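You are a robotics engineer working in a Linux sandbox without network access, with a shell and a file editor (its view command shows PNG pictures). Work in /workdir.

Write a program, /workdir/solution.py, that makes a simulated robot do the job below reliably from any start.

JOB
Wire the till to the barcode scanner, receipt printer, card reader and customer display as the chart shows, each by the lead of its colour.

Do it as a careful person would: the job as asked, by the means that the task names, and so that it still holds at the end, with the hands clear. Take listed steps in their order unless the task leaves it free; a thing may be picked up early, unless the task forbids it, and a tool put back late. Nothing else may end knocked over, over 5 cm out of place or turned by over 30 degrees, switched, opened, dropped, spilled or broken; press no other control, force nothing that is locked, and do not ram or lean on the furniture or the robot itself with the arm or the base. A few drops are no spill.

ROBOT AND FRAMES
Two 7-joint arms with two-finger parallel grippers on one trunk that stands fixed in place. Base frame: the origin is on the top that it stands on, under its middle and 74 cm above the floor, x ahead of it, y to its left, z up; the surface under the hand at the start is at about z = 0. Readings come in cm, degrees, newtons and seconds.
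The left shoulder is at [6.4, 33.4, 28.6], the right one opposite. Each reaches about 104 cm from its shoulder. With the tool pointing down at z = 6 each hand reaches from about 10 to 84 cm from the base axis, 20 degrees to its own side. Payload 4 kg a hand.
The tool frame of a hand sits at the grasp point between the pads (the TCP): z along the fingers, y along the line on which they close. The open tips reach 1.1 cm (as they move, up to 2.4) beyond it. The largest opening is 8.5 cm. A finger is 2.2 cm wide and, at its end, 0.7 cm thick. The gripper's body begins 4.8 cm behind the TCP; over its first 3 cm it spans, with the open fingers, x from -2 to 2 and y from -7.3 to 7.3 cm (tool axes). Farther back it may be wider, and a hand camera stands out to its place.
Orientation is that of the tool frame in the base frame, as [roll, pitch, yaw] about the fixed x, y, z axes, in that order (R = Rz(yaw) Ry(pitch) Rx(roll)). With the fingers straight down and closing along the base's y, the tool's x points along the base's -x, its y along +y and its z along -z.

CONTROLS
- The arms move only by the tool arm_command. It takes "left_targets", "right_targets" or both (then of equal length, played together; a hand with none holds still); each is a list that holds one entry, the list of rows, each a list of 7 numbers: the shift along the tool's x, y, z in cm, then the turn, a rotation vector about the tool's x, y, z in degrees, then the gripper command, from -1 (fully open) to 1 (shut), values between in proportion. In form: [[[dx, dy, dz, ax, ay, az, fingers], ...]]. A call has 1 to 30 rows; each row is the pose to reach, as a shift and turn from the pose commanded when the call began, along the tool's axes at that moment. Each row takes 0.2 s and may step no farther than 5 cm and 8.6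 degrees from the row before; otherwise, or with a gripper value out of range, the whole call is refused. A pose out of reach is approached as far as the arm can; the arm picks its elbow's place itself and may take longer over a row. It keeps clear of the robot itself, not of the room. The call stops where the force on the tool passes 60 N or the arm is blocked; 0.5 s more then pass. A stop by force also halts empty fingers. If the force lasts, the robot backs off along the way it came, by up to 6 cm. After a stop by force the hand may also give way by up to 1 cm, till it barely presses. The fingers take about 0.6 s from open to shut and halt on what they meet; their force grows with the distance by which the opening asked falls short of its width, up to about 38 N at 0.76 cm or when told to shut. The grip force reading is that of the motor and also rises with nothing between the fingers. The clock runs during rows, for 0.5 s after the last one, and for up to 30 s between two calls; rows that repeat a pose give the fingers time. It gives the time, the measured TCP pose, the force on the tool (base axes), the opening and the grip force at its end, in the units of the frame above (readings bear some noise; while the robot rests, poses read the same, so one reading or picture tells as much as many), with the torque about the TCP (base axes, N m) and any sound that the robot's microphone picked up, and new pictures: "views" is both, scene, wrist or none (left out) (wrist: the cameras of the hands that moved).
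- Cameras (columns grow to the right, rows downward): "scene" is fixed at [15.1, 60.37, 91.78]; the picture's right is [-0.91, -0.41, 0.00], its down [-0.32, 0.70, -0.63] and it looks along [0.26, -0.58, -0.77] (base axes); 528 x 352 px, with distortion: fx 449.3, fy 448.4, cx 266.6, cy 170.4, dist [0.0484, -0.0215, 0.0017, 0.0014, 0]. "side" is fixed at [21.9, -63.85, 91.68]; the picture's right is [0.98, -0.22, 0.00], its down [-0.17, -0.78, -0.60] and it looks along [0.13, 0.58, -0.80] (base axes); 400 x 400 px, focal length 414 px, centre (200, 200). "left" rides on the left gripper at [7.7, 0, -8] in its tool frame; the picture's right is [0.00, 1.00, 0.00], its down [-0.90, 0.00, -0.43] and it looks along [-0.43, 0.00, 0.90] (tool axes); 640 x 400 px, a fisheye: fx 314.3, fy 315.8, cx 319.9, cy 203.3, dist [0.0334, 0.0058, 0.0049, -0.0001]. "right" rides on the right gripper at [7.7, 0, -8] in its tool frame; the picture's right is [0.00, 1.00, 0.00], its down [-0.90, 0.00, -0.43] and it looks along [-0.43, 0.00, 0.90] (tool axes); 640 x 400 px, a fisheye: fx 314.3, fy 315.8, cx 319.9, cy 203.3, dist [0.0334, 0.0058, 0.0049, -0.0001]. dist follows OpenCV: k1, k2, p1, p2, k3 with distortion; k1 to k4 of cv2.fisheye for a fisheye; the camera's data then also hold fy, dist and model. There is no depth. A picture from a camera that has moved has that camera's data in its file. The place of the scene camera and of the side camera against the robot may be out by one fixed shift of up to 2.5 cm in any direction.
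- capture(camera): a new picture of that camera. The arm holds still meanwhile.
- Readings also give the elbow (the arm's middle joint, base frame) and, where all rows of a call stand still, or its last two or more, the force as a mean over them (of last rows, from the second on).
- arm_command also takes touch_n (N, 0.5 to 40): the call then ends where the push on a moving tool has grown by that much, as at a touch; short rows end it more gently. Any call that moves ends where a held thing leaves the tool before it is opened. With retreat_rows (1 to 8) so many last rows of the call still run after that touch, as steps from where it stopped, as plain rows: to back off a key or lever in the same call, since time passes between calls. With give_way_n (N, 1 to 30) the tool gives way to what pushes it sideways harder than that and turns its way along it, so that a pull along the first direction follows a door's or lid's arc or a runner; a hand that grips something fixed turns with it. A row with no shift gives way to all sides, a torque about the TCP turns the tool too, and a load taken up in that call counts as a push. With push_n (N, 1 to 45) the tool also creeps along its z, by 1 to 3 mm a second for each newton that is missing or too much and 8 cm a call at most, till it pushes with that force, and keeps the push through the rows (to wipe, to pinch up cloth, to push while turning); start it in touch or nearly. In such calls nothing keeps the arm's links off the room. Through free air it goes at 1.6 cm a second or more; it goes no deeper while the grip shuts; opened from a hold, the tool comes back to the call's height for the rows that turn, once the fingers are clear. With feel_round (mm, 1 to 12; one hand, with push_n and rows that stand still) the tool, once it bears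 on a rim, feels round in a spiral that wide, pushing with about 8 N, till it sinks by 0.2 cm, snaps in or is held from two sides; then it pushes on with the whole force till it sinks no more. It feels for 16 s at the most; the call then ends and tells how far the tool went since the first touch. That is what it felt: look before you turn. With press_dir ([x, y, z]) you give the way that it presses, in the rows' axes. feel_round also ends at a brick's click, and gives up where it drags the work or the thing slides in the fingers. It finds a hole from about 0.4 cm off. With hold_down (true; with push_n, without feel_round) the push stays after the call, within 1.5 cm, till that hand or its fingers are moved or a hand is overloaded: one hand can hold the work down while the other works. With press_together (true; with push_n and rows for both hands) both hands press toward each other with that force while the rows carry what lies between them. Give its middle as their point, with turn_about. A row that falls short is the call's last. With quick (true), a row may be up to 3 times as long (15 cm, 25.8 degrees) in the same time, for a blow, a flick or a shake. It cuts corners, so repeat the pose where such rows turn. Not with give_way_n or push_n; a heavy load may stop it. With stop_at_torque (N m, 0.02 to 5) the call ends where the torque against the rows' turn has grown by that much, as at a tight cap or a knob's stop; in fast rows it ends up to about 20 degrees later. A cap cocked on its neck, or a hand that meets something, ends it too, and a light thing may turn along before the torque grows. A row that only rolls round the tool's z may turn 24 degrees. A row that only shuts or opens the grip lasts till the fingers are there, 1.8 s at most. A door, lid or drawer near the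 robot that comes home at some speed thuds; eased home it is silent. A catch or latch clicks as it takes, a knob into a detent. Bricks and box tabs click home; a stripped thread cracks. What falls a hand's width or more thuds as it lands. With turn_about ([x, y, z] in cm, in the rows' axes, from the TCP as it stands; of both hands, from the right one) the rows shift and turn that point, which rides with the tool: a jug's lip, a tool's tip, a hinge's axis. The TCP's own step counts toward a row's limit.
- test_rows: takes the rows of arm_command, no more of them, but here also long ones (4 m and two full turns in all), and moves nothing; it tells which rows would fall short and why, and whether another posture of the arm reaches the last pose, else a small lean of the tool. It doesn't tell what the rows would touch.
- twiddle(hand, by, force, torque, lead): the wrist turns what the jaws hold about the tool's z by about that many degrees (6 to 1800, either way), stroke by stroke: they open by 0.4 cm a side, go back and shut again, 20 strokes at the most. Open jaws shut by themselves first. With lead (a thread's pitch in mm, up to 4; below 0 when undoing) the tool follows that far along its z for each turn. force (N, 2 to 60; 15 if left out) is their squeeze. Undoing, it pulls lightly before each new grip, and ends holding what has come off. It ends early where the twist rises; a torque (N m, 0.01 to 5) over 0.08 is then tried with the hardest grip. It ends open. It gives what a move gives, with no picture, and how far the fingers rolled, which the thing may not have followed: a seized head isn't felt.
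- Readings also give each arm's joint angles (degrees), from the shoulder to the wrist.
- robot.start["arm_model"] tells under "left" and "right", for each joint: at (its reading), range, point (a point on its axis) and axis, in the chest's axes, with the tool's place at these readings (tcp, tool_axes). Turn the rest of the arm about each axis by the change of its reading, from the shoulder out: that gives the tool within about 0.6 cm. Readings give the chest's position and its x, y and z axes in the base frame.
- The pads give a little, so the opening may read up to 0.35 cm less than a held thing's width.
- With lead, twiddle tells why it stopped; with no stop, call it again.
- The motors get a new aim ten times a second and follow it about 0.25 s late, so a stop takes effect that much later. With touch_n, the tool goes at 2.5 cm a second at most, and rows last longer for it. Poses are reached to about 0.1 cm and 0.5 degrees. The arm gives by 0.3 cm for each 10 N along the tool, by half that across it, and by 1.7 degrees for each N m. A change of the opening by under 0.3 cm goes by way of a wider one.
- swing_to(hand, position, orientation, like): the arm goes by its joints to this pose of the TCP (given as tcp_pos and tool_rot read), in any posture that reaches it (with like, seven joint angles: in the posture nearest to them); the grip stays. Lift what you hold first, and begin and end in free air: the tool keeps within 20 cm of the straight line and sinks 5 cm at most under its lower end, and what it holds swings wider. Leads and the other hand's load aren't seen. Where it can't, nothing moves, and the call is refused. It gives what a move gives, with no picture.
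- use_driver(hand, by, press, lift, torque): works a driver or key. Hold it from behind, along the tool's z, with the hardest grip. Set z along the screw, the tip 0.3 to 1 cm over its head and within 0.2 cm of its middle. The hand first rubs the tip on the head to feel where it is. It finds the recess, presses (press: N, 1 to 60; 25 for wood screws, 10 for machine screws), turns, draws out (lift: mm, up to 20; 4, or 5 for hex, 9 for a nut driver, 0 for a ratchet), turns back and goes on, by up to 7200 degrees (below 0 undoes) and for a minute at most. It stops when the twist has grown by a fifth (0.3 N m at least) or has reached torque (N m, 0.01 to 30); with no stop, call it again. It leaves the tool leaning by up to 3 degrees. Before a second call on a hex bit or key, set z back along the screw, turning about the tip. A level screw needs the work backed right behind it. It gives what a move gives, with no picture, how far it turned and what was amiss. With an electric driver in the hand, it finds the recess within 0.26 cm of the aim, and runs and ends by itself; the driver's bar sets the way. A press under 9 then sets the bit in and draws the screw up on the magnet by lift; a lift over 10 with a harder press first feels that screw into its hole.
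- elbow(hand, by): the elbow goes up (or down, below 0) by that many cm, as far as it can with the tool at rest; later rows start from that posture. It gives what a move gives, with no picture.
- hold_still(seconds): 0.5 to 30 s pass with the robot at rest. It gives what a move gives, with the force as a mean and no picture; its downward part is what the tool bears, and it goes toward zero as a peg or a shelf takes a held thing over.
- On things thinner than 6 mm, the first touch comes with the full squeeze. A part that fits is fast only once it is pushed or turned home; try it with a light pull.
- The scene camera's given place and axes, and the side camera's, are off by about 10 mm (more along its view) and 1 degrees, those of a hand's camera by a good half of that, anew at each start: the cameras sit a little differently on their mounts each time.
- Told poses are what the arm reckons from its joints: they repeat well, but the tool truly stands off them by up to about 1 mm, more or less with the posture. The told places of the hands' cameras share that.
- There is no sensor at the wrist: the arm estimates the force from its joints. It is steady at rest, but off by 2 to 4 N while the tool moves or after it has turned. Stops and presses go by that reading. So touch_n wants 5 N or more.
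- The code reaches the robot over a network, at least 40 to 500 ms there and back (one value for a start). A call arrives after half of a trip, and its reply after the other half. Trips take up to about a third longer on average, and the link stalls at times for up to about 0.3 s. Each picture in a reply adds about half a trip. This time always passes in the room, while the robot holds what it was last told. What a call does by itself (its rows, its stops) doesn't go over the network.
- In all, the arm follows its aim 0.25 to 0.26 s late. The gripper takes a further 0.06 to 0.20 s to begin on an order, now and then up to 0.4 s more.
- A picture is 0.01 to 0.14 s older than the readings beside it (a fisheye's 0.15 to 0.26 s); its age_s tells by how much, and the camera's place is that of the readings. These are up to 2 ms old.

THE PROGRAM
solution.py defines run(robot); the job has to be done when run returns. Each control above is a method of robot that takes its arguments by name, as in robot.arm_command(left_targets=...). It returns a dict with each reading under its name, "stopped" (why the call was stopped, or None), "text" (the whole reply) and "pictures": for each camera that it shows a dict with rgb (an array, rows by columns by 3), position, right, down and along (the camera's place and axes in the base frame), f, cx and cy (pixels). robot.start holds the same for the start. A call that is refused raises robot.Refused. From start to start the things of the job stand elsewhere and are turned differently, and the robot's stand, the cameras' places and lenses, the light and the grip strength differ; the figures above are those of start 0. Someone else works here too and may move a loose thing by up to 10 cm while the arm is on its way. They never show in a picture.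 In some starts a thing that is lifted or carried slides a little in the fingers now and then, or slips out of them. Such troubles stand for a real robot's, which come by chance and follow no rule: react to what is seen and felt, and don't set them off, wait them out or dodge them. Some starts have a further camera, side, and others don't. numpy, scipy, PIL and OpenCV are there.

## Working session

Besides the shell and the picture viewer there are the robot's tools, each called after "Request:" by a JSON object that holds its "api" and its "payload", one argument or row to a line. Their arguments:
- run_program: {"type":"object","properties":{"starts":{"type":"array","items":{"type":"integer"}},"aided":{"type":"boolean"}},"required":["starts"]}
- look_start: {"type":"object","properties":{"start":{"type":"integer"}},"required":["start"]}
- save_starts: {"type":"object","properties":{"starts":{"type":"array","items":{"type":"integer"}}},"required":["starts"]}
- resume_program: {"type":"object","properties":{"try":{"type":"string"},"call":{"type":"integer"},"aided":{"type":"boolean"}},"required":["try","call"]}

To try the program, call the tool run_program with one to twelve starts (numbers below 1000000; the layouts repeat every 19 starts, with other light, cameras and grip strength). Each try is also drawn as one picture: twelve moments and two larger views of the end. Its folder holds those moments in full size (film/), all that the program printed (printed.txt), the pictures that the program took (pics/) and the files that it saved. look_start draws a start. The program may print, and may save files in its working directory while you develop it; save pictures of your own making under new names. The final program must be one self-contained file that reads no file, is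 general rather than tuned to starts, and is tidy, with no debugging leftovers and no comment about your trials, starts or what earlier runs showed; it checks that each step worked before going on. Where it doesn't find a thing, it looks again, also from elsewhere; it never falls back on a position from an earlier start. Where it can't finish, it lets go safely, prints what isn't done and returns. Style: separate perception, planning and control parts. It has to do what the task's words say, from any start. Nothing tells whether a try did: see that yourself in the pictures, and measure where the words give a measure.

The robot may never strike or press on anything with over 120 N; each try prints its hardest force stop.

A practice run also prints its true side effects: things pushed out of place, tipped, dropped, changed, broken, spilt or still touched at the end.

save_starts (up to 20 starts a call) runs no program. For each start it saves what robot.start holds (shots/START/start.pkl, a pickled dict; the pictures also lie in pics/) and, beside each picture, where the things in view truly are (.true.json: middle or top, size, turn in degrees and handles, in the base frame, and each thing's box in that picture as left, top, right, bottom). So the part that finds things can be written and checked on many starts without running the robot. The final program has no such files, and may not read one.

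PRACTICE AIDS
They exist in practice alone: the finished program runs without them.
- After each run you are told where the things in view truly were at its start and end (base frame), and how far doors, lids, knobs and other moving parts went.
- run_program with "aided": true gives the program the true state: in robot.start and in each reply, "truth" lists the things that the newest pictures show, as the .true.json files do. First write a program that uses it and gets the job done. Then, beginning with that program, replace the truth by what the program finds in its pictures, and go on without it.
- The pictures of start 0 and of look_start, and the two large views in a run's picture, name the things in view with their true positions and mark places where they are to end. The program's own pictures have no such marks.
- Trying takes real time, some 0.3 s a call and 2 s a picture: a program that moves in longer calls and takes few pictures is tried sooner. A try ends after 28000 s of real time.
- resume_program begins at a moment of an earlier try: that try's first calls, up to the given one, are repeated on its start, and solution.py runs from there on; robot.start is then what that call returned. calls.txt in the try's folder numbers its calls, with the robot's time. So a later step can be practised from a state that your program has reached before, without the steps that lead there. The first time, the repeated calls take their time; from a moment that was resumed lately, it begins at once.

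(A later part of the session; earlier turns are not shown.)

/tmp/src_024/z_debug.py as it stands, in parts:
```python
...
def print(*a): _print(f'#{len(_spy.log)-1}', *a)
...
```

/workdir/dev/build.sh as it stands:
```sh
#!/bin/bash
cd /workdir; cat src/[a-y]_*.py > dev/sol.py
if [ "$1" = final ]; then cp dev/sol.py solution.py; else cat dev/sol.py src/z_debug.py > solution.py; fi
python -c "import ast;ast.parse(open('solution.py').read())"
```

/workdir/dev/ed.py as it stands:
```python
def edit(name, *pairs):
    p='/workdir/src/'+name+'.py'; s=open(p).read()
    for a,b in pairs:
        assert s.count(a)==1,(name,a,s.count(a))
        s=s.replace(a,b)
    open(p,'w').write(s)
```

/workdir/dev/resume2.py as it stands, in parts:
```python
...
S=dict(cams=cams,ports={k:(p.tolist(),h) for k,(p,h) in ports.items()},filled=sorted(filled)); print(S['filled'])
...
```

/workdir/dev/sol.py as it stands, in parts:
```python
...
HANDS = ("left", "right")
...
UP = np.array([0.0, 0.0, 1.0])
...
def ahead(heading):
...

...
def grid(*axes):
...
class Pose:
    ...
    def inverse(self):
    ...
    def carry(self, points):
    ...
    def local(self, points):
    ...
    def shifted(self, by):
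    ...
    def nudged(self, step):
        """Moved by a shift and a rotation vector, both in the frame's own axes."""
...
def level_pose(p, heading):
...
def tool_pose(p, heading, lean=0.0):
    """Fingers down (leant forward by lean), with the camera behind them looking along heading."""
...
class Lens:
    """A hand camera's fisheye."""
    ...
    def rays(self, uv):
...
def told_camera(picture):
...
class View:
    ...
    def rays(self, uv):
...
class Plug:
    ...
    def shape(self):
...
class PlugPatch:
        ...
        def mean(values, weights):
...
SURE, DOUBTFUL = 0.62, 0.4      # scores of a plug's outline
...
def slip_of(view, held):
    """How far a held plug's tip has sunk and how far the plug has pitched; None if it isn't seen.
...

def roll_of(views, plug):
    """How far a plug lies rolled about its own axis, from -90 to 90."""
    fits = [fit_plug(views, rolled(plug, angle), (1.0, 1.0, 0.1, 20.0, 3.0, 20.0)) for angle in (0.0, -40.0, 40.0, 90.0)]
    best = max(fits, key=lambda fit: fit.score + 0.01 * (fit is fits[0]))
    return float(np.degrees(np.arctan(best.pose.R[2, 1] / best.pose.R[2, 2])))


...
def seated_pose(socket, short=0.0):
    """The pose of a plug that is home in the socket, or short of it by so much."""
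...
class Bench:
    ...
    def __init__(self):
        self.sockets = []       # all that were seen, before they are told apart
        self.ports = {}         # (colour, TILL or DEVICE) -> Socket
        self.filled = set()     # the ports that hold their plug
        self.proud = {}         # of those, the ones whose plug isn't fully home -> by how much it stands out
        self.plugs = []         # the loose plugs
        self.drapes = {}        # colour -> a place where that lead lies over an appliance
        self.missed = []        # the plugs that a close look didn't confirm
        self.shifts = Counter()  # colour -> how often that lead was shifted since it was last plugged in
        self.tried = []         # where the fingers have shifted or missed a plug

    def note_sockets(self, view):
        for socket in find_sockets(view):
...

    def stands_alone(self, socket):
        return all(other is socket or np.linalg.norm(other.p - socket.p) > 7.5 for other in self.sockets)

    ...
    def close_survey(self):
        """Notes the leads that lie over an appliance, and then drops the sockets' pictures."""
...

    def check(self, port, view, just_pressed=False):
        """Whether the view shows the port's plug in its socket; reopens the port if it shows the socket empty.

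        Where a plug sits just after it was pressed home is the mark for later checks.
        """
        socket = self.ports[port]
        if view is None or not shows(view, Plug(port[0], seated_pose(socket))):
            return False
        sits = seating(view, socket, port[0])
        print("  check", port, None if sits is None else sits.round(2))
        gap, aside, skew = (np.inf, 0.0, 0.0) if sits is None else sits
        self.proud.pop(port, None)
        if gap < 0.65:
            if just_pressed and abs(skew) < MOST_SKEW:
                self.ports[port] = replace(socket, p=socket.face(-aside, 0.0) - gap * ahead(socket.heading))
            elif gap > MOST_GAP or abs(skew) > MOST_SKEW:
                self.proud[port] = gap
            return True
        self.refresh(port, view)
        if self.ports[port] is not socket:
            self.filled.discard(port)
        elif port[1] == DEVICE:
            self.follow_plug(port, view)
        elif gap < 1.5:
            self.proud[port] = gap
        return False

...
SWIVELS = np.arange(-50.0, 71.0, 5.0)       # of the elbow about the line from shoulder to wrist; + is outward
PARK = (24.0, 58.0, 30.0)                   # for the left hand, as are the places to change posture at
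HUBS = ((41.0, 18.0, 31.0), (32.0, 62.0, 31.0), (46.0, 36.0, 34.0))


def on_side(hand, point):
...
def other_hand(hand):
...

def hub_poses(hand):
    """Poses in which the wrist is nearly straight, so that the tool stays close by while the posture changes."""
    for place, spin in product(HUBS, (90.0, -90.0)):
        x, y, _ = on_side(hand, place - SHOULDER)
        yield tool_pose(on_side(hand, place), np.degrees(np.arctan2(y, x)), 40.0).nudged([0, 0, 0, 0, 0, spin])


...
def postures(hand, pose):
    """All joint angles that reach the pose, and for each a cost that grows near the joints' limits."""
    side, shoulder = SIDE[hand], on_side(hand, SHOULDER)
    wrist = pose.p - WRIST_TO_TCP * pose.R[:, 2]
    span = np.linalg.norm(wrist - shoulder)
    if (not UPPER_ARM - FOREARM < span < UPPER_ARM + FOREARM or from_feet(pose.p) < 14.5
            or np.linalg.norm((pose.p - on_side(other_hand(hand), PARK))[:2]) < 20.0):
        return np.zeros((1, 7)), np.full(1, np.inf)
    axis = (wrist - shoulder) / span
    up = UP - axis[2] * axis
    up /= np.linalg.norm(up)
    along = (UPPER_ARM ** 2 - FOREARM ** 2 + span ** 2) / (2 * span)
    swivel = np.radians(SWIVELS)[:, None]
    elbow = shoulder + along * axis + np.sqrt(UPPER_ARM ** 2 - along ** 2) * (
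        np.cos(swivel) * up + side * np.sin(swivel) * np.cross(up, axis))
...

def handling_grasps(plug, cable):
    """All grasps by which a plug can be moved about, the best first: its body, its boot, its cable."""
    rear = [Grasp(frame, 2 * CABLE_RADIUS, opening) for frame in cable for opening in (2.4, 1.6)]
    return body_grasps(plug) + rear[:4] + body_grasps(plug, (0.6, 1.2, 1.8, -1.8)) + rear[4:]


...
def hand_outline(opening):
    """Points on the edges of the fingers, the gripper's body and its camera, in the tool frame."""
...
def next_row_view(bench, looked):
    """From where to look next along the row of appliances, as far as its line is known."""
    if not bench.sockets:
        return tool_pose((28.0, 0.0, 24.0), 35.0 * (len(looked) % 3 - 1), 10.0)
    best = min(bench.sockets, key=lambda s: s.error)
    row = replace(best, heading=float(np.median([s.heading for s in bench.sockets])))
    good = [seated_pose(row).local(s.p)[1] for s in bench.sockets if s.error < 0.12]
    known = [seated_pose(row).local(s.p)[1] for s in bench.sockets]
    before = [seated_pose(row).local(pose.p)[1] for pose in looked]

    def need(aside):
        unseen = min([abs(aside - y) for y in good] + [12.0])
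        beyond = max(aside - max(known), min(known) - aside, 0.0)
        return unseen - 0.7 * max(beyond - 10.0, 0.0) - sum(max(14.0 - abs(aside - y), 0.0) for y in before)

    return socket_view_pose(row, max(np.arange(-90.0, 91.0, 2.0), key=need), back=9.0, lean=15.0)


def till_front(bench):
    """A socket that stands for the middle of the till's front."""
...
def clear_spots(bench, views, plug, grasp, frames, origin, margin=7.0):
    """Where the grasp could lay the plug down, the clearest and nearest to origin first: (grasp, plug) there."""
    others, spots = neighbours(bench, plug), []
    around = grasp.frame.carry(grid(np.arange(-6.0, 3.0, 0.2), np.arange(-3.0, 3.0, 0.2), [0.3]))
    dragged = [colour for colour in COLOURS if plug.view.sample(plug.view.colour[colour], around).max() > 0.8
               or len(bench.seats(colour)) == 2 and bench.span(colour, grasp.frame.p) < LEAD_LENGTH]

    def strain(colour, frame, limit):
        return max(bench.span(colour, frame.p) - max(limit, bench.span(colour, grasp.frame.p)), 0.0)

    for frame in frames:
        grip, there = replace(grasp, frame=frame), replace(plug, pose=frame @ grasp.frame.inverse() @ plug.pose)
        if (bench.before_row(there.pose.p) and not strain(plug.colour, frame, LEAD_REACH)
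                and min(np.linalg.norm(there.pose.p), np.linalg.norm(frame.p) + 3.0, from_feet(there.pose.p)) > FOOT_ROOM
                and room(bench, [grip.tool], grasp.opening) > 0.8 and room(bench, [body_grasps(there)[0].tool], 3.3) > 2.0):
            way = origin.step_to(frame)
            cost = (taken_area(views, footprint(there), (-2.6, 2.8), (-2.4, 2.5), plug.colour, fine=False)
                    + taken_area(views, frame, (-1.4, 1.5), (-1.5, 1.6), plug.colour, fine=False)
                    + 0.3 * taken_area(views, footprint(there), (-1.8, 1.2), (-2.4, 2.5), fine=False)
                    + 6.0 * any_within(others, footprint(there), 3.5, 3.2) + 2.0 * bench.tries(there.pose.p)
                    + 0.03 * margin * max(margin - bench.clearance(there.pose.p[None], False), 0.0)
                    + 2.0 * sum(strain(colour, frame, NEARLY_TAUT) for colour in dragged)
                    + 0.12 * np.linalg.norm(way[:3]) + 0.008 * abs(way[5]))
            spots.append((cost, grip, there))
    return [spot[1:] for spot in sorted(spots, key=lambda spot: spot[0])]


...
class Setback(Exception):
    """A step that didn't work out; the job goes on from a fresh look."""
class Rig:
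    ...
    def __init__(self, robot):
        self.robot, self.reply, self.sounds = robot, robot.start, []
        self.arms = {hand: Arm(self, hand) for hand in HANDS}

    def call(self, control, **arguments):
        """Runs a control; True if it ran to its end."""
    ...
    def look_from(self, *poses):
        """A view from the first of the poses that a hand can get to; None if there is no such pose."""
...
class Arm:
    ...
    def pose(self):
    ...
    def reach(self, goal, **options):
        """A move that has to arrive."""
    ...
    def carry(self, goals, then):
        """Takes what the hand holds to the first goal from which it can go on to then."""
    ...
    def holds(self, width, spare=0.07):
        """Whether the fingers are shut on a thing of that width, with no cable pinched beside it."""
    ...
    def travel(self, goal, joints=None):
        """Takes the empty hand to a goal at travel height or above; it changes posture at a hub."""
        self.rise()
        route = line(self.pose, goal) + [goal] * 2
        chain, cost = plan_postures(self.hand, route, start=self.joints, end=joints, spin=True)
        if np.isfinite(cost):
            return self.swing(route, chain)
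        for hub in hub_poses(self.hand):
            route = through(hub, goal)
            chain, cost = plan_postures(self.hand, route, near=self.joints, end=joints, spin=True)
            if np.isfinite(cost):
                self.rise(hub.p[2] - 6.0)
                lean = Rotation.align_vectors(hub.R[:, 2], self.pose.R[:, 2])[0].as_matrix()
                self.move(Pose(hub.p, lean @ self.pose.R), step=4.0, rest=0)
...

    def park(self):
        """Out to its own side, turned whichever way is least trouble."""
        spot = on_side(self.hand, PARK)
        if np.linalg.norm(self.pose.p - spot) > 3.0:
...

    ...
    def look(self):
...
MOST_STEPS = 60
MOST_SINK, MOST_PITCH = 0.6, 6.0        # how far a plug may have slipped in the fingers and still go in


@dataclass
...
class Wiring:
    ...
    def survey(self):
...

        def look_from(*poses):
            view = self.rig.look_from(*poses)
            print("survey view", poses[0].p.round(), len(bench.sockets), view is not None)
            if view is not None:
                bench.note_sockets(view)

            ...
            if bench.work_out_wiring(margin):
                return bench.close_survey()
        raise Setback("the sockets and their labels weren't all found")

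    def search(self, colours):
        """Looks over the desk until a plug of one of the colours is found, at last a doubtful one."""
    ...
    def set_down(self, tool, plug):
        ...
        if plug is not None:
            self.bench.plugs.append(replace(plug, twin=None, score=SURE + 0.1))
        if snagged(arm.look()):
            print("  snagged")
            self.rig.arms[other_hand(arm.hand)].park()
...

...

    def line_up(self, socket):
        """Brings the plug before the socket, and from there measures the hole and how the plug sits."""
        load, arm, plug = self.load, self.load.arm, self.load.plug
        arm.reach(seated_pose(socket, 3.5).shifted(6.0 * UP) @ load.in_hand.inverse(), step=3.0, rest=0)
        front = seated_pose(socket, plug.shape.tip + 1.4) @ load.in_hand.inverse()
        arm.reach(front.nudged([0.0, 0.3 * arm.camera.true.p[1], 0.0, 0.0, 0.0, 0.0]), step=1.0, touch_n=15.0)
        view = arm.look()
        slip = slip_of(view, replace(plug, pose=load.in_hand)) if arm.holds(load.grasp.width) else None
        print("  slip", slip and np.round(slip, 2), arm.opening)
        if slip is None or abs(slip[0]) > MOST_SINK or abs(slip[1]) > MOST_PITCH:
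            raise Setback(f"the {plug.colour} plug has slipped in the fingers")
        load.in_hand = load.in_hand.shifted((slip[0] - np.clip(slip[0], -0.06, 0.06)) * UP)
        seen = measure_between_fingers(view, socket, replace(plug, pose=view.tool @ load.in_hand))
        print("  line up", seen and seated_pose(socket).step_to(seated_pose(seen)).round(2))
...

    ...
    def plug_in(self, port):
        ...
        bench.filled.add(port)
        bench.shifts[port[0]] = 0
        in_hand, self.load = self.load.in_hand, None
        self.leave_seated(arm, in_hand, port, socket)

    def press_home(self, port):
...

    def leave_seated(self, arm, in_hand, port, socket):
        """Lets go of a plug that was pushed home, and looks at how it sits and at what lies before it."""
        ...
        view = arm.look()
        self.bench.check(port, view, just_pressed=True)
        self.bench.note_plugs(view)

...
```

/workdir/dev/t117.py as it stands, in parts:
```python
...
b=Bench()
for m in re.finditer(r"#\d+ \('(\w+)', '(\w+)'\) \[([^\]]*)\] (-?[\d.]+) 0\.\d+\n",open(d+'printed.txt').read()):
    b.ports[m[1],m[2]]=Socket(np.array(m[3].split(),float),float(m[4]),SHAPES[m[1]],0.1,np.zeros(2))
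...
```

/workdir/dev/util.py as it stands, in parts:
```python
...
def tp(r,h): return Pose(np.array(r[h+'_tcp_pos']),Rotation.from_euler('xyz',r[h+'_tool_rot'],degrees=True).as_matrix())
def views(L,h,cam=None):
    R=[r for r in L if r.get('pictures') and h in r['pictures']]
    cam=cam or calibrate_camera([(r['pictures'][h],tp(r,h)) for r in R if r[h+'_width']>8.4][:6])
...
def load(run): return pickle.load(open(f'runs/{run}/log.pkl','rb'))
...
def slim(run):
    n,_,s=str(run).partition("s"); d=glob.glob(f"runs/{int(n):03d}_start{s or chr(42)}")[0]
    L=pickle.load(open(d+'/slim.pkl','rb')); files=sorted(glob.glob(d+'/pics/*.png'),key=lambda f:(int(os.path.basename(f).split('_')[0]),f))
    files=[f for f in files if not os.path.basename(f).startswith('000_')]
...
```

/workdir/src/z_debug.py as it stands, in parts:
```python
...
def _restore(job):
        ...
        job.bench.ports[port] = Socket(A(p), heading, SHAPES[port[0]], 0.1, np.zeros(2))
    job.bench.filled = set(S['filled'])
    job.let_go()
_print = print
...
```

View /tmp/a.png

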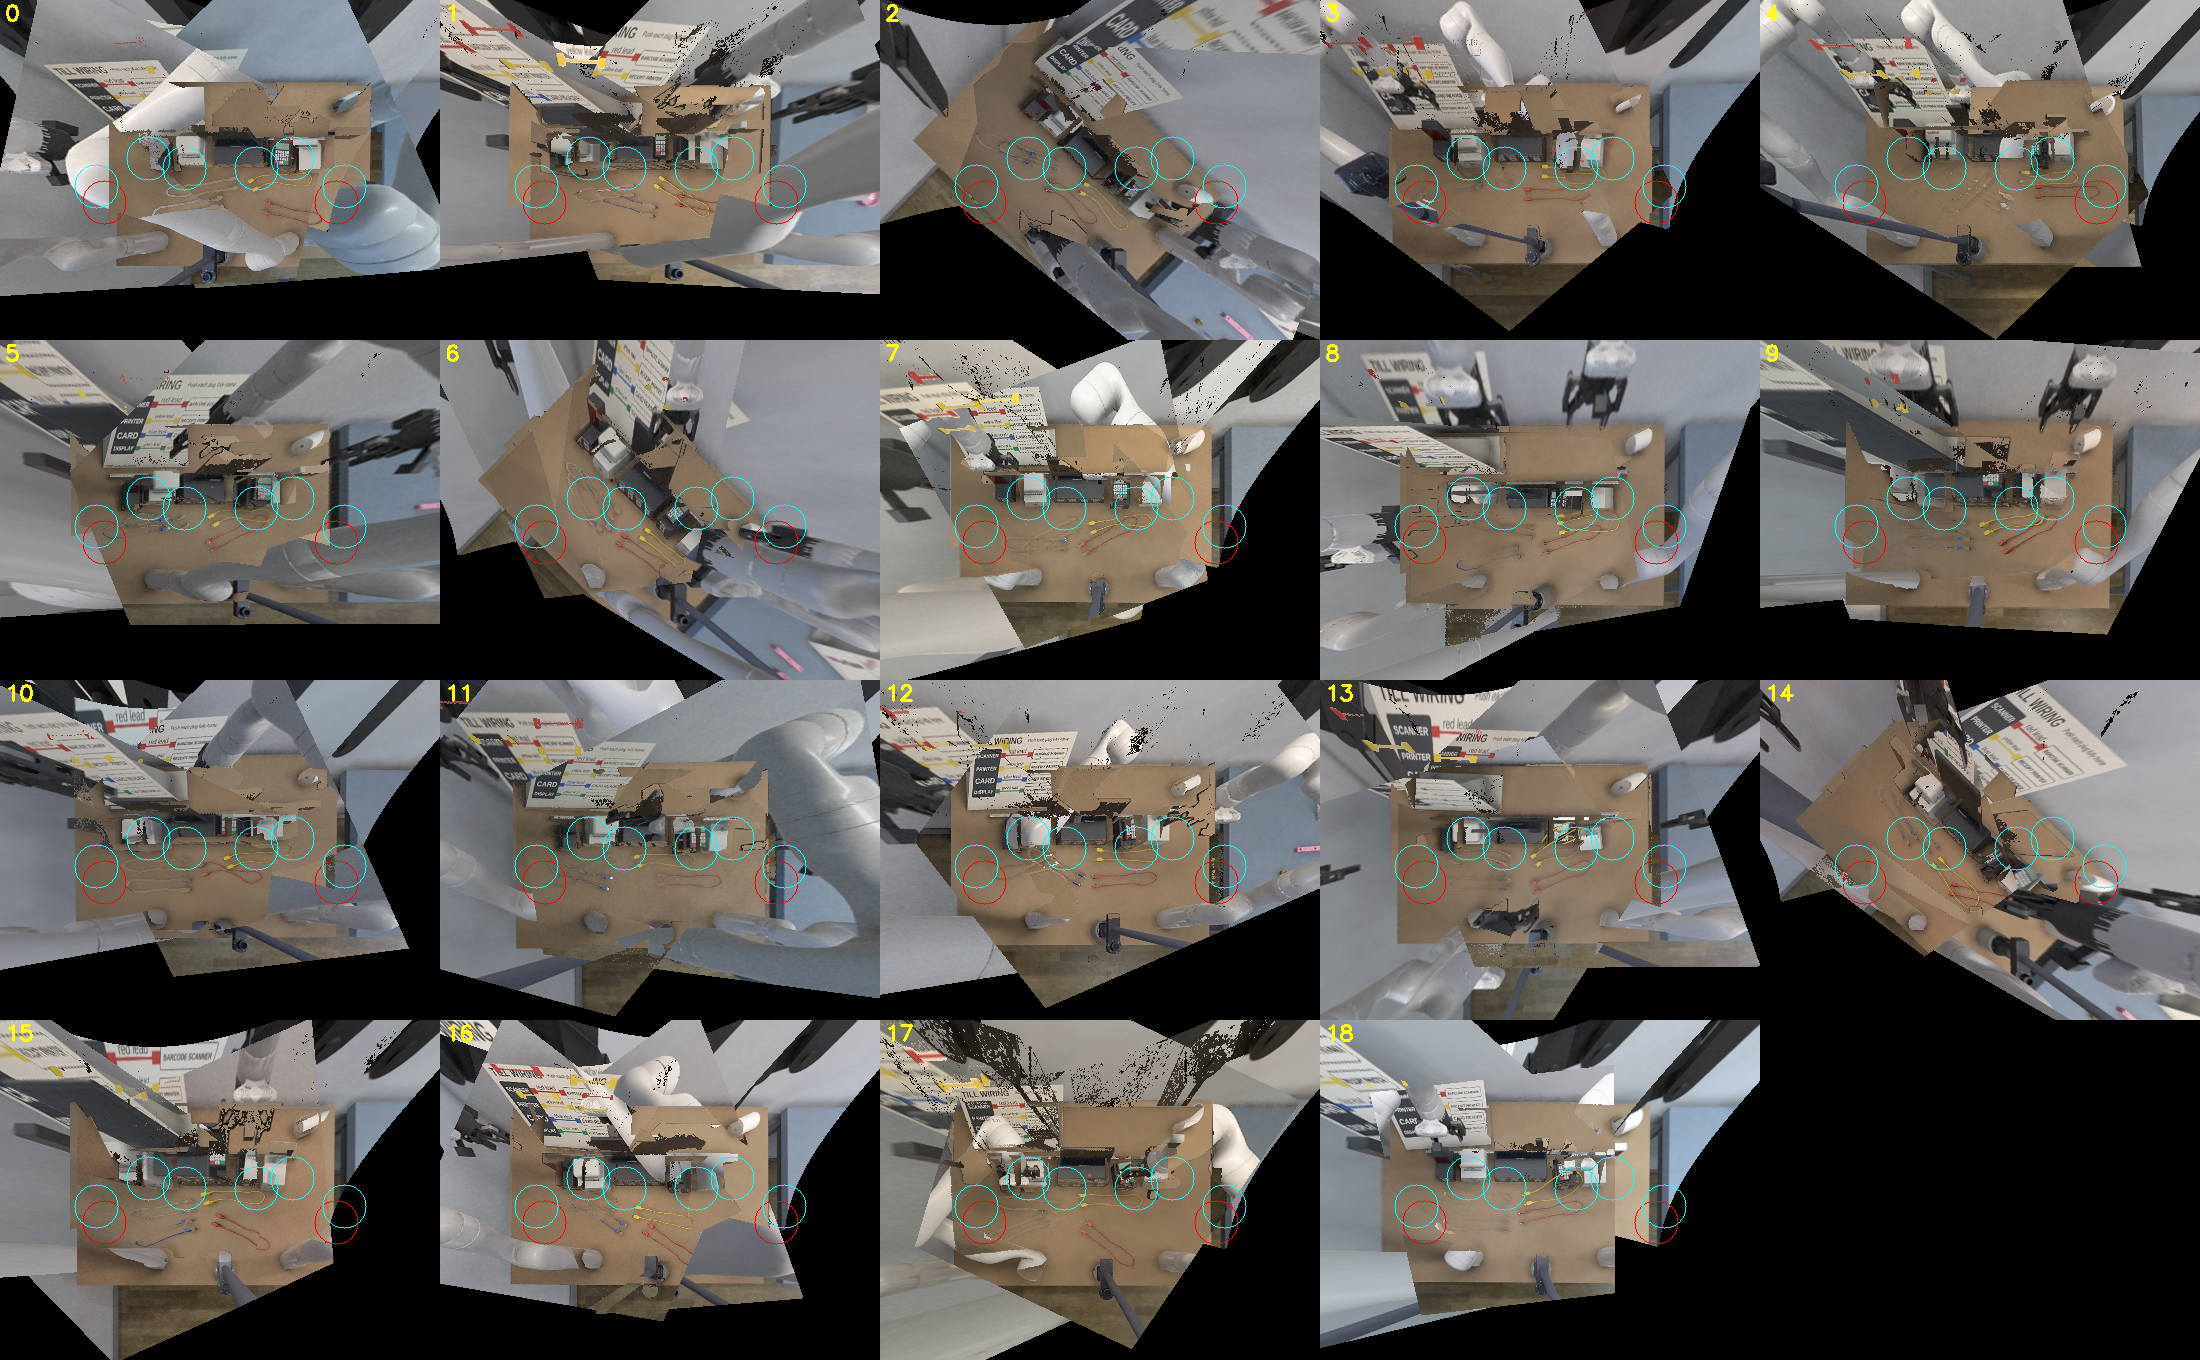

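```bash
cd /workdir && cat > dev/walls2.py <<'EOF'
from util import *
import re,json
L=slim('29s139'); S=L[0]
def hit(h,uv,z):
    p=S['pictures'][h]; c=told_camera(p)
    r=Lens(p).rays(np.array(uv,float)) if h in HANDS else np.r_[(np.array(uv)-[p['cx'],p['cy']])/p['f'],1]
    r=c.R@r; return c.p+r*(z-c.p[2])/r[2]
till=level_pose((48.5-6.7*np.cos(np.radians(-44)),9.3-6.7*np.sin(np.radians(-44)),0),-44)
for name,h,uv,z in (('skirt','left',(746*2/3,(858-640)*.625),-74),('skirt','left',(958*2/3,(668-640)*.625),-74),('corner','left',(810*2/3,335*.625),0),('left edge','left',(500*2/3,558*.625),0),
   ('back edge','right',(12*2/3,130*.625),0),('back edge','right',(300*2/3,410*.625),0)):
    print(name,till.local(hit(h,uv,z)).round(1))
def parts(r,h):
    t=tp(r,h); return {'cam':t.carry(grid([5,10.],[-2.3,2.3],[-12,-6.5])),'hand':t.carry(hand_outline(r[h+'_width'])),
      'wrist':t.p[None]-30.95*t.R[:,2],'elbow':np.array([r[h+'_elbow']])}
for f in sorted(glob.glob('runs/0[12]*/slim.pkl')):
    txt=open(f.replace('slim.pkl','printed.txt')).read()
    m=re.findall(r"#\d+ \('\w+', 'till'\) \[([^\]]*)\] (-?[\d.]+) 0\.\d+\n",txt)[:4]
    if len(m)<4 or int(f[5:8])<19: continue
    fr=level_pose(np.mean([np.array(a.split(),float) for a,_ in m],0)*(1,1,0),float(m[0][1]))
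    LL=pickle.load(open(f,'rb')); mx={}
    for r in LL[1:]:
        for h in HANDS:
            for k,p in parts(r,h).items():
                q=fr.local(p)[:,:2].max(0)+(6.5 if k in('wrist','elbow') else 0); k='hand' if k=='cam' else k
                mx[k]=np.maximum(mx.get(k,q),q)
    s=int(f.split('start')[1].split('/')[0])
    if mx['hand'][0]>33 or mx['elbow'][0]>33 or mx['wrist'][0]>33 or max(v[1] for v in mx.values())>72: print(f[5:17],s%19,{k:v.round().tolist() for k,v in mx.items()})
EOF
python dev/walls2.py
```

```text
skirt [-67.3  92.8 -74. ]
skirt [-166.7  102.4  -74. ]
corner [-45.9  64.3   0. ]
left edge [-0.6 60.9  0. ]
back edge [ 39.8 -66.8   0. ]
back edge [ 40.1 -13.2   0. ]
020_start59/ 2 {'hand': [46.0, 41.0], 'wrist': [44.0, 41.0], 'elbow': [22.0, 27.0]}
020_start63/ 6 {'hand': [42.0, 43.0], 'wrist': [42.0, 42.0], 'elbow': [15.0, 29.0]}
021_start101 6 {'hand': [42.0, 43.0], 'wrist': [42.0, 42.0], 'elbow': [33.0, 29.0]}
021_start109 14 {'hand': [43.0, 55.0], 'wrist': [42.0, 54.0], 'elbow': [38.0, 28.0]}
021_start116 2 {'hand': [46.0, 41.0], 'wrist': [44.0, 41.0], 'elbow': [19.0, 28.0]}
021_start95/ 0 {'hand': [12.0, 75.0], 'wrist': [14.0, 75.0], 'elbow': [-4.0, 56.0]}
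021_start97/ 2 {'hand': [46.0, 41.0], 'wrist': [44.0, 41.0], 'elbow': [34.0, 28.0]}
023_start128 14 {'hand': [42.0, 55.0], 'wrist': [42.0, 54.0], 'elbow': [33.0, 31.0]}
023_start135 2 {'hand': [45.0, 53.0], 'wrist': [44.0, 52.0], 'elbow': [19.0, 28.0]}
029_start133 0 {'hand': [13.0, 78.0], 'wrist': [15.0, 75.0], 'elbow': [-4.0, 56.0]}
029_start137 4 {'hand': [6.0, 75.0], 'wrist': [8.0, 75.0], 'elbow': [-3.0, 58.0]}
029_start139 6 {'hand': [44.0, 43.0], 'wrist': [42.0, 42.0], 'elbow': [15.0, 29.0]}
029_start147 14 {'hand': [42.0, 41.0], 'wrist': [42.0, 41.0], 'elbow': [18.0, 28.0]}
```

```bash
cd /workdir && python - <<'EOF'
import sys; sys.path.insert(0,'dev')
from ed import edit
edit('f_kinematics',
('''PARK = (24.0, 58.0, 30.0)                   # for the left hand, as are the places to change posture at
HUBS = ((41.0, 18.0, 31.0), (32.0, 62.0, 31.0), (46.0, 36.0, 34.0))
''','''PARKS = ((24.0, 58.0, 30.0), (28.0, 40.0, 32.0))    # for the left hand, as are the places to change posture at
HUBS = ((41.0, 18.0, 31.0), (32.0, 62.0, 31.0), (46.0, 36.0, 34.0))
MOST_DEPTH = 26.0                           # how far behind the row's front the TCP may go; a wall stands there
'''),
('''def hub_poses(hand):
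    """Poses in which the wrist is nearly straight, so that the tool stays close by while the posture changes."""
    for place, spin in product(HUBS, (90.0, -90.0)):
''','''def too_deep(hand, place, front):
    """By how much a place on the hand's side lies too far behind a socket of the row, if one is known."""
    return max((on_side(hand, place) - front.p) @ ahead(front.heading) - MOST_DEPTH, 0.0) if front else 0.0


def hub_poses(hand, front):
    """Poses in which the wrist is nearly straight, so that the tool stays close by while the posture changes."""
    for place, spin in product((hub for hub in HUBS if not too_deep(hand, hub, front)), (90.0, -90.0)):
'''),
('on_side(other_hand(hand), PARK))','on_side(other_hand(hand), PARKS[0]))'))
edit('h_arms',
('''        self.arms = {hand: Arm(self, hand) for hand in HANDS}
''','''        self.arms = {hand: Arm(self, hand) for hand in HANDS}
        self.front = None       # a socket that stands for the front of the row of appliances
'''),
('hub_poses(self.hand):','hub_poses(self.hand, self.rig.front):'),
('spot = on_side(self.hand, PARK)','spot = on_side(self.hand, min(PARKS, key=lambda place: too_deep(self.hand, place, self.rig.front)))'))
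edit('e_bench',
('''    def stands_alone(self, socket):''','''    def front(self):
        """A socket that stands for the row's front, from all that were seen; None before the first."""
        best = min(self.sockets, key=lambda s: s.error, default=None)
        return best and replace(best, heading=float(np.median([s.heading for s in self.sockets])), views=[])

    def stands_alone(self, socket):'''),
('''        self.tried = []         # where the fingers have shifted or missed a plug
''','''        self.tried = []         # where the fingers have shifted or missed a plug
        self.laid = []          # where plugs were laid down since the last one went in
'''),
('''    def check(self, port, view, just_pressed=False):''','''    def check(self, port, view, mark=False):'''),
('''        Where a plug sits just after it was pressed home is the mark for later checks.''','''        With mark, the plug has just snapped in, and where it sits is the mark for later checks.'''),
('if just_pressed and abs','if mark and abs'))
edit('g_grasps',
('''    if not bench.sockets:
        return tool_pose((28.0, 0.0, 24.0), 35.0 * (len(looked) % 3 - 1), 10.0)
    best = min(bench.sockets, key=lambda s: s.error)
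    row = replace(best, heading=float(np.median([s.heading for s in bench.sockets])))
''','''    row = bench.front()
    if row is None:
        return tool_pose((28.0, 0.0, 24.0), 35.0 * (len(looked) % 3 - 1), 10.0)
'''),
('''                    + 0.03 * margin * max(''','''                    + 0.5 * sum(np.linalg.norm(place - there.pose.p) < 4.0 for place in bench.laid)
                    + 0.03 * margin * max('''))
edit('i_job',
('''MOST_SINK, MOST_PITCH = 0.6, 6.0        # how far a plug may have slipped in the fingers and still go in
''','''MOST_SINK, MOST_PITCH = 0.6, 6.0        # how far a plug may have slipped in the fingers and still go in
MOST_DIP = 20.0                         # how far it may point down and still be levelled by leaning the hand
'''),
('''        def look_from(*poses):
            view = self.rig.look_from(*poses)
''','''        def look_from(*poses):
            self.rig.front = bench.front()
            view = self.rig.look_from(*poses)
'''),
('''                return bench.close_survey()
''','''                bench.close_survey()
                self.rig.front = till_front(bench)
                return
'''),
('''            self.bench.plugs.append(replace(plug, twin=None, score=SURE + 0.1))
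''','''            self.bench.plugs.append(replace(plug, twin=None, score=SURE + 0.1))
            self.bench.laid.append(plug.pose.p)
'''),
('''    def line_up(self, socket):
        """Brings the plug before the socket, and from there measures the hole and how the plug sits."""
        load, arm, plug = self.load, self.load.arm, self.load.plug
        arm.reach(seated_pose(socket, 3.5).shifted(6.0 * UP) @ load.in_hand.inverse(), step=3.0, rest=0)
        front = seated_pose(socket, plug.shape.tip + 1.4) @ load.in_hand.inverse()
        arm.reach(front.nudged([0.0, 0.3 * arm.camera.true.p[1], 0.0, 0.0, 0.0, 0.0]), step=1.0, touch_n=15.0)
        view = arm.look()
        slip = slip_of(view, replace(plug, pose=load.in_hand)) if arm.holds(load.grasp.width) else None
        print("  slip", slip and np.round(slip, 2), arm.opening)
        if slip is None or abs(slip[0]) > MOST_SINK or abs(slip[1]) > MOST_PITCH:
            raise Setback(f"the {plug.colour} plug has slipped in the fingers")
        load.in_hand = load.in_hand.shifted((slip[0] - np.clip(slip[0], -0.06, 0.06)) * UP)
''','''    def present(self, socket):
        """Holds the plug level just before the socket, notes how it sits in the fingers, and gives the view."""
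        load, arm, plug = self.load, self.load.arm, self.load.plug
        for _ in range(3):
            front = seated_pose(socket, plug.shape.tip + 1.4) @ load.in_hand.inverse()
            arm.reach(front.nudged([0.0, 0.3 * arm.camera.true.p[1], 0.0, 0.0, 0.0, 0.0]), step=1.0, touch_n=15.0)
            view = arm.look()
            slip = slip_of(view, replace(plug, pose=load.in_hand)) if arm.holds(load.grasp.width) else None
            print("  slip", slip and np.round(slip, 2), arm.opening)
            sunk, pitch = slip or (np.inf, 0.0)
            if abs(sunk) < MOST_SINK and abs(pitch) < MOST_PITCH:
                load.in_hand = slipped(load.in_hand, plug.shape, sunk - np.clip(sunk, -0.06, 0.06), 0.0)
                return view
            if not -MOST_DIP < pitch < -MOST_PITCH:
                break
            load.in_hand = slipped(load.in_hand, plug.shape, sunk, pitch)
        raise Setback(f"the {plug.colour} plug has slipped in the fingers")

    def line_up(self, socket):
        """Brings the plug before the socket, and measures the hole from there."""
        load, plug = self.load, self.load.plug
        load.arm.reach(seated_pose(socket, 3.5).shifted(6.0 * UP) @ load.in_hand.inverse(), step=3.0, rest=0)
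        view = self.present(socket)
'''),
('''        bench.shifts[port[0]] = 0
        in_hand, self.load = self.load.in_hand, None
        self.leave_seated(arm, in_hand, port, socket)
''','''        bench.shifts[port[0]], bench.laid = 0, []
        in_hand, self.load = self.load.in_hand, None
        self.leave_seated(arm, in_hand, port, socket, mark=True)
'''),
('def leave_seated(self, arm, in_hand, port, socket):','def leave_seated(self, arm, in_hand, port, socket, mark=False):'),
('self.bench.check(port, view, just_pressed=True)','self.bench.check(port, view, mark)'))
edit('d_plugs',
('''def roll_of(views, plug):''','''def slipped(pose, shape, sunk, pitch):
    """A plug's pose once its tip has sunk and it has pitched by so much."""
    tip = shape.length / 2 + shape.tip
    return pose.nudged([tip, 0.0, -sunk, 0.0, -pitch, 0.0]).nudged([-tip, 0.0, 0.0, 0.0, 0.0, 0.0])


def roll_of(views, plug):'''))
edit('z_debug',('''    job.bench.filled = set(S['filled'])
''','''    job.bench.filled = set(S['filled']); job.rig.front = till_front(job.bench)
'''))
EOF
grep -n "PARK\b" src/*.py dev/walls.py | cut -c1-120; dev/build.sh; cat dev/resume2.py; grep -n "^ *37[0-4]\b\|^ *136[0-2]\b" runs/029_start139/calls.txt | cut -c1-140
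```

```text
dev/walls.py:20:        cv2.circle(im,px(on_side(hand,PARK)),int(11/pitch),(0,0,255),1)
from util import *
import re
# resume2.py run call: state from the printed log (no truth) -> /tmp/state.py
run=sys.argv[1]; n=int(sys.argv[2]); L,V=allviews(run)
T=open(glob.glob(f"runs/{int(run.split('s')[0]):03d}_start{run.split('s')[1]}")[0]+'/printed.txt').read()
ports={(m[1],m[2]):[np.array(m[3].split(),float),float(m[4])] for m in re.finditer(r"#\d+ \('(\w+)', '(\w+)'\) \[([^\]]*)\] (-?[\d.]+) 0\.\d+\n",T)}
filled=set()
for l in T.splitlines():
    m=re.match(r'\s*#(\d+)',l)
    if not m or int(m[1])>n: continue
    if m:=re.match(r"#\d+ \('(\w+)', '(\w+)'\) \[",l): port=m[1],m[2]
    if m:=re.search(r"sight True \[.*\] \S+ \[(.*)\] (\S+)",l): ports[port]=[np.array(m[1].split(),float),float(m[2])]
    if m:=re.search(r"push \{.*\} \[([^\]]*)\].*snap",l):
        filled.add(port); ports[port][0]=ports[port][0]+float(m[1].split()[0])*ahead(ports[port][1])
for a in sys.argv[3:]: filled.discard(tuple(a.split(',')))
cams={}
for v in V.values():
    c=v.camera; pic={k:v.reply['pictures'][v.hand][k] for k in('f','fy','cx','cy','dist')}
    cams[v.hand]=({k:np.array(x).tolist() for k,x in pic.items()},(c.told.p.tolist(),c.told.R.tolist()),(c.true.p.tolist(),c.true.R.tolist()),c.desk.tolist())
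S=dict(cams=cams,ports={k:(p.tolist(),h) for k,(p,h) in ports.items()},filled=sorted(filled)); print(S['filled'])
open('/tmp/state.py','w').write(f'\n_STATE = {S!r}\n')
370:370 851.7 s arm_command
371:371 853.1 s arm_command
372:372 854.8 s swing_to
373:373 855.8 s arm_command
374:374 859.9 s swing_to
1360:1360 2463.2 s arm_command
1361:1361 2464.4 s arm_command
1362:1362 2465.5 s swing_to
```

```bash
cd /workdir && python - <<'EOF'
import sys; sys.path.insert(0,'dev')
from ed import edit
edit('i_job',('''        bench.shifts[port[0]], bench.laid = 0, []
''','''        bench.shifts[port[0]] = 0
        bench.laid.clear()
'''))
EOF
dev/build.sh; grep -n "def allviews" -A16 dev/util.py | head -24; timeout 500 python dev/resume2.py 29s139 471 && cat /tmp/state.py >> solution.py
```

```text
40:def allviews(run):
41-    L=rgbify(slim(run)); V={}
42-    for h in HANDS:
43-        R=[(i,r) for i,r in enumerate(L) if h in r['pictures'] and 'rgb' in r['pictures'][h]]
44-        if len(R)<2: continue
45-        cam=calibrate_camera([(r['pictures'][h],tp(r,h)) for i,r in R if r[h+'_width']>8.4][:3])
46-        for i,r in R:
47-            v=View(r['pictures'][h],cam,r[h+'_width']); v.reply=r; v.hand=h; V[i]=v
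48-    return L,dict(sorted(V.items()))
[('blue', 'device'), ('green', 'device'), ('green', 'till'), ('red', 'device'), ('red', 'till'), ('yellow', 'device'), ('yellow', 'till')]
```

Request:
{"api": "resume_program", "payload": {
  "try": "runs/029_start139",
  "call": 471
}}

```text
start 139: the program ran to its end; ended at 1185 s after 82 calls; force stops 1, the hardest at 73 N; side effects: none; picture: runs/030_start139/film.png
truly, at the start (base frame, cm): red lead middle [16.3, 5.9, 0.3]; red plug middle [27.4, 18.5, 0.6], turned -33.0 degrees; red plug middle [23.4, 21.2, 0.6], turned -33.0 degrees; yellow lead middle [18.0, -5.0, 0.3]; yellow plug middle [30.0, 7.0, 0.6], turned -33.0 degrees; yellow plug middle [26.0, 9.6, 0.6], turned -33.0 degrees; blue lead middle [47.0, 37.3, 0.3]; blue plug middle [32.6, 27.2, 0.7], turned 116.0 degrees; blue plug middle [31.8, 32.0, 0.7], turned 130.0 degrees; green lead middle [51.7, 35.0, 0.4]; green plug middle [40.6, 22.5, 0.6], turned 133.0 degrees; green plug middle [37.6, 25.6, 0.6], turned 125.0 degrees; card reader middle [33.5, -5.0, 4.0], turned -141.0 degrees; till middle [48.5, 9.3, 9.7], turned -134.0 degrees; customer display middle [23.1, -15.5, 7.3], turned -137.0 degrees
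truly, at the end (base frame, cm): red lead middle [45.5, 34.4, 1.1]; red plug middle [41.7, 12.1, 2.8], turned -135.0 degrees; red plug middle [69.1, 38.5, 2.8], turned -135.0 degrees; yellow lead middle [41.6, 33.7, 1.0]; yellow plug middle [58.0, 31.8, 2.8], turned -139.0 degrees; yellow plug middle [50.3, 20.1, 2.8], turned -137.0 degrees; blue lead middle [28.8, 20.7, 1.0]; blue plug middle [46.1, 15.9, 2.9], turned -135.0 degrees; blue plug middle [29.7, -0.1, 2.8], turned -142.0 degrees; green lead middle [18.2, 9.7, 0.9]; green plug middle [37.6, 8.1, 2.8], turned -137.0 degrees; green plug middle [19.0, -11.6, 2.8], turned -137.0 degrees; receipt printer middle [63.1, 25.7, 4.7], turned -139.0 degrees; barcode scanner middle [74.7, 32.8, 6.6], turned -135.0 degrees; till roll middle [29.0, -43.1, 3.3], turned -110.0 degrees; till middle [49.4, 8.3, 9.7], turned -137.0 degrees
11.89  2.82] -43.6 0.1
#0 ('red', 'device') [69.73 37.65  2.79] -45.0 0.1
#0 ('yellow', 'till') [49.8  20.15  2.81] -43.6 0.1
#0 ('yellow', 'device') [58.52 31.09  2.8 ] -49.1 0.1
#0 ('blue', 'till') [46.11 15.75  2.83] -43.6 0.1
#0 ('blue', 'device') [29.99 -0.84  2.81] -51.7 0.1
#0 ('green', 'till') [37.73  7.74  2.81] -43.6 0.1
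#0 ('green', 'device') [ 19.94 -12.33   2.8 ] -47.0 0.1
#2 search {'blue'} [37. 21. 24.]
#2 ('blue', 'till') [40.3 21.2  0.7] -57 0.95 ('right', 0.8)
#10   grip [-1. -0.  0.] 3.2 0.12 width 1.6
#14   sight True [46.11 15.75  2.83] -43.6 [46.09 15.74  2.83] -43.6
#17   slip [ 0.26 -5.87] 1.6
#17   line up [ 0.05 -0.05 -0.    0.    0.   -0.  ]
#20   push {'push_n': 20.0} [-0.53 -0.05 -0.02  0.09  1.5   0.6 ] [-13.0, 13.6, -1.4] 
#21   push {'push_n': 20.0} [-0.45 -0.06 -0.03  0.19  1.6   0.7 ] [-12.2, 15.3, -2.3] 
#22   push {'push_n': 20.0} [-0.43 -0.05 -0.03  0.19  1.6   0.7 ] [-13.1, 15.2, -2.7] 
      #23 arm_command snap stopped in row 8 (right hand): it sank and bears again, or is held from two sides; the commanded pose is now the measured one
#23   push {'push_n': 24.0, 'feel_round': 4.0} [ 0.99  0.19 -0.28 -0.86 -2.28 -3.02] [0.1, 0.0, -0.5] snap
#27   check ('blue', 'till') [ 0.08  0.03 -2.96]
#31   check ('green', 'device') [-0.11 -0.2   0.59]
#31   check ('blue', 'device') [-0.32  0.28 -0.04]
#34   check ('green', 'till') [-0.86  0.15 -3.55]
#34   check ('blue', 'till') [-0.04  0.07 -4.2 ]
#34   check ('yellow', 'till') [-1.51  0.31 -3.89]
#36   check ('red', 'till') [-1.07  0.26 -4.3 ]
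#43   check ('yellow', 'device') [-0.28 -0.03  0.1 ]
#43   check ('red', 'device') [-0.19  0.1  -0.14]
#43   press ('blue', 'till') -0.04497746315739448 left
#50   pressed [ 0.06 -0.09  0.04 -0.2   0.7  -0.4 ] [-12.4, 8.0, 4.0]
#54   check ('blue', 'till') [ 0.06 -0.09 -2.06]
#54   press ('red', 'till') -1.0741887217240702 left
#61   pressed [ 1.08  0.05  0.03  0.1   0.6  -0.  ] [-8.3, 11.3, 4.0]
#65   check ('red', 'till') [ 0.02 -0.05 -0.53]
#71   check ('green', 'device') [-0.12 -0.22  0.78]
#71   check ('blue', 'device') [-0.31  0.26 -0.16]
#74   check ('green', 'till') [-0.87  0.15 -3.4 ]
#74   check ('blue', 'till') [ 0.04  0.11 -2.54]
#74   check ('yellow', 'till') [-1.51  0.3  -3.94]
#76   check ('red', 'till') [ 0.03  0.12 -0.93]
#82   check ('yellow', 'device') [-0.3  -0.02  0.  ]
#82   check ('red', 'device') [-0.17  0.1  -0.08]
#82 All four leads are plugged in at both ends.
wall 295 cpu 23 sim 1184.5 rss 207 calls 83 pics 16
```

```bash
cd /workdir && python - <<'EOF'
import sys; sys.path.insert(0,'dev')
from ed import edit
edit('i_job',('''MOST_SINK, MOST_PITCH = 0.6, 6.0        # how far a plug may have slipped in the fingers and still go in
MOST_DIP = 20.0                         # how far it may point down and still be levelled by leaning the hand
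''','''MOST_SINK = 0.6             # how far a plug may have sunk in the fingers and still go in
PITCHES = (-4.0, 6.0)       # between which it goes in as it is
MOST_DIP = 20.0             # how far it may point down and still be levelled by leaning the hand
'''),
('abs(sunk) < MOST_SINK and abs(pitch) < MOST_PITCH','abs(sunk) < MOST_SINK and PITCHES[0] < pitch < PITCHES[1]'),
('if not -MOST_DIP < pitch < -MOST_PITCH:','if not -MOST_DIP < pitch <= PITCHES[0]:'))
EOF
dev/build.sh; cat /tmp/state.py >> solution.py; grep -h "  slip \[" runs/029_*/printed.txt runs/023_*/printed.txt | sed 's/.*\[\(.*\)\].*/\1/' | awk '{print int($2+100.5)-100}' | sort -n | uniq -c | tr '\n' ';'
```

```text
      2 -11;     23 -10;      2 -9;     10 -8;      4 -7;      5 -6;      2 -5;      5 -4;      5 -3;     28 -2;     29 -1;     49 0;     37 1;     15 2;      7 3;      5 4;      2 5;      1 9;      1 16;
```

Request:
{"api": "resume_program", "payload": {
  "try": "runs/029_start139",
  "call": 471
}}

```text
start 139: the program ran to its end; ended at 1099 s after 42 calls; force stops 0; side effects: none; picture: runs/031_start139/film.png
truly, at the start (base frame, cm): red lead middle [16.3, 5.9, 0.3]; red plug middle [27.4, 18.5, 0.6], turned -33.0 degrees; red plug middle [23.4, 21.2, 0.6], turned -33.0 degrees; yellow lead middle [18.0, -5.0, 0.3]; yellow plug middle [30.0, 7.0, 0.6], turned -33.0 degrees; yellow plug middle [26.0, 9.6, 0.6], turned -33.0 degrees; blue lead middle [47.0, 37.3, 0.3]; blue plug middle [32.6, 27.2, 0.7], turned 116.0 degrees; blue plug middle [31.8, 32.0, 0.7], turned 130.0 degrees; green lead middle [51.7, 35.0, 0.4]; green plug middle [40.6, 22.5, 0.6], turned 133.0 degrees; green plug middle [37.6, 25.6, 0.6], turned 125.0 degrees; card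 reader middle [33.5, -5.0, 4.0], turned -141.0 degrees; till middle [48.5, 9.3, 9.7], turned -134.0 degrees; customer display middle [23.1, -15.5, 7.3], turned -137.0 degrees
truly, at the end (base frame, cm): red lead middle [45.2, 34.6, 1.1]; red plug middle [41.1, 12.5, 2.8], turned -136.0 degrees; red plug middle [69.1, 38.5, 2.8], turned -135.0 degrees; yellow lead middle [41.2, 34.1, 1.0]; yellow plug middle [58.0, 31.8, 2.8], turned -139.0 degrees; yellow plug middle [49.3, 20.7, 2.8], turned -135.0 degrees; blue lead middle [28.3, 20.9, 1.0]; blue plug middle [45.3, 16.4, 2.9], turned -133.0 degrees; blue plug middle [29.7, -0.1, 2.8], turned -142.0 degrees; green lead middle [18.0, 9.9, 0.9]; green plug middle [37.1, 8.3, 2.8], turned -135.0 degrees; green plug middle [19.0, -11.6, 2.8], turned -137.0 degrees; receipt printer middle [63.1, 25.7, 4.7], turned -139.0 degrees; barcode scanner middle [74.7, 32.8, 6.6], turned -135.0 degrees; till roll middle [29.0, -43.1, 3.3], turned -110.0 degrees; till middle [48.8, 8.9, 9.7], turned -135.0 degrees
#0 ('red', 'till') [41.76 11.89  2.82] -43.6 0.1
#0 ('red', 'device') [69.73 37.65  2.79] -45.0 0.1
#0 ('yellow', 'till') [49.8  20.15  2.81] -43.6 0.1
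#0 ('yellow', 'device') [58.52 31.09  2.8 ] -49.1 0.1
#0 ('blue', 'till') [46.11 15.75  2.83] -43.6 0.1
#0 ('blue', 'device') [29.99 -0.84  2.81] -51.7 0.1
#0 ('green', 'till') [37.73  7.74  2.81] -43.6 0.1
#0 ('green', 'device') [ 19.94 -12.33   2.8 ] -47.0 0.1
#2 search {'blue'} [37. 21. 24.]
#2 ('blue', 'till') [40.3 21.2  0.7] -57 0.95 ('right', 0.8)
#10   grip [-0.4  0.  -0. ] 3.2 0.1 width 1.6
#14   sight True [46.11 15.75  2.83] -43.6 [46.07 15.75  2.83] -43.6
#17   slip [ 0.27 -6.69] 1.6
#19   slip [0.  0.3] 1.6
#19   line up [-0.02 -0.03 -0.    0.    0.   -0.  ]
      #22 arm_command snap None
#22   push {'push_n': 20.0} [ 0.06 -0.06 -0.05  0.19  1.4   0.92] [-12.4, 12.3, -2.6] snap
#26   check ('blue', 'till') [ 0.04  0.05 -0.27]
#30   check ('green', 'device') [-0.09 -0.22  0.7 ]
#30   check ('blue', 'device') [-0.3   0.25 -0.29]
#33   check ('green', 'till') [-0.38 -0.05 -0.84]
#33   check ('blue', 'till') [-0.05  0.09 -0.1 ]
#33   check ('yellow', 'till') [-0.36  0.16 -0.58]
#35   check ('red', 'till') [-0.32  0.04 -1.99]
#42   check ('red', 'device') [-0.21  0.11 -0.43]
#42   check ('yellow', 'device') [-0.3  -0.02  0.  ]
#42 All four leads are plugged in at both ends.
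wall 167 cpu 13 sim 1098.8 rss 208 calls 43 pics 11
```

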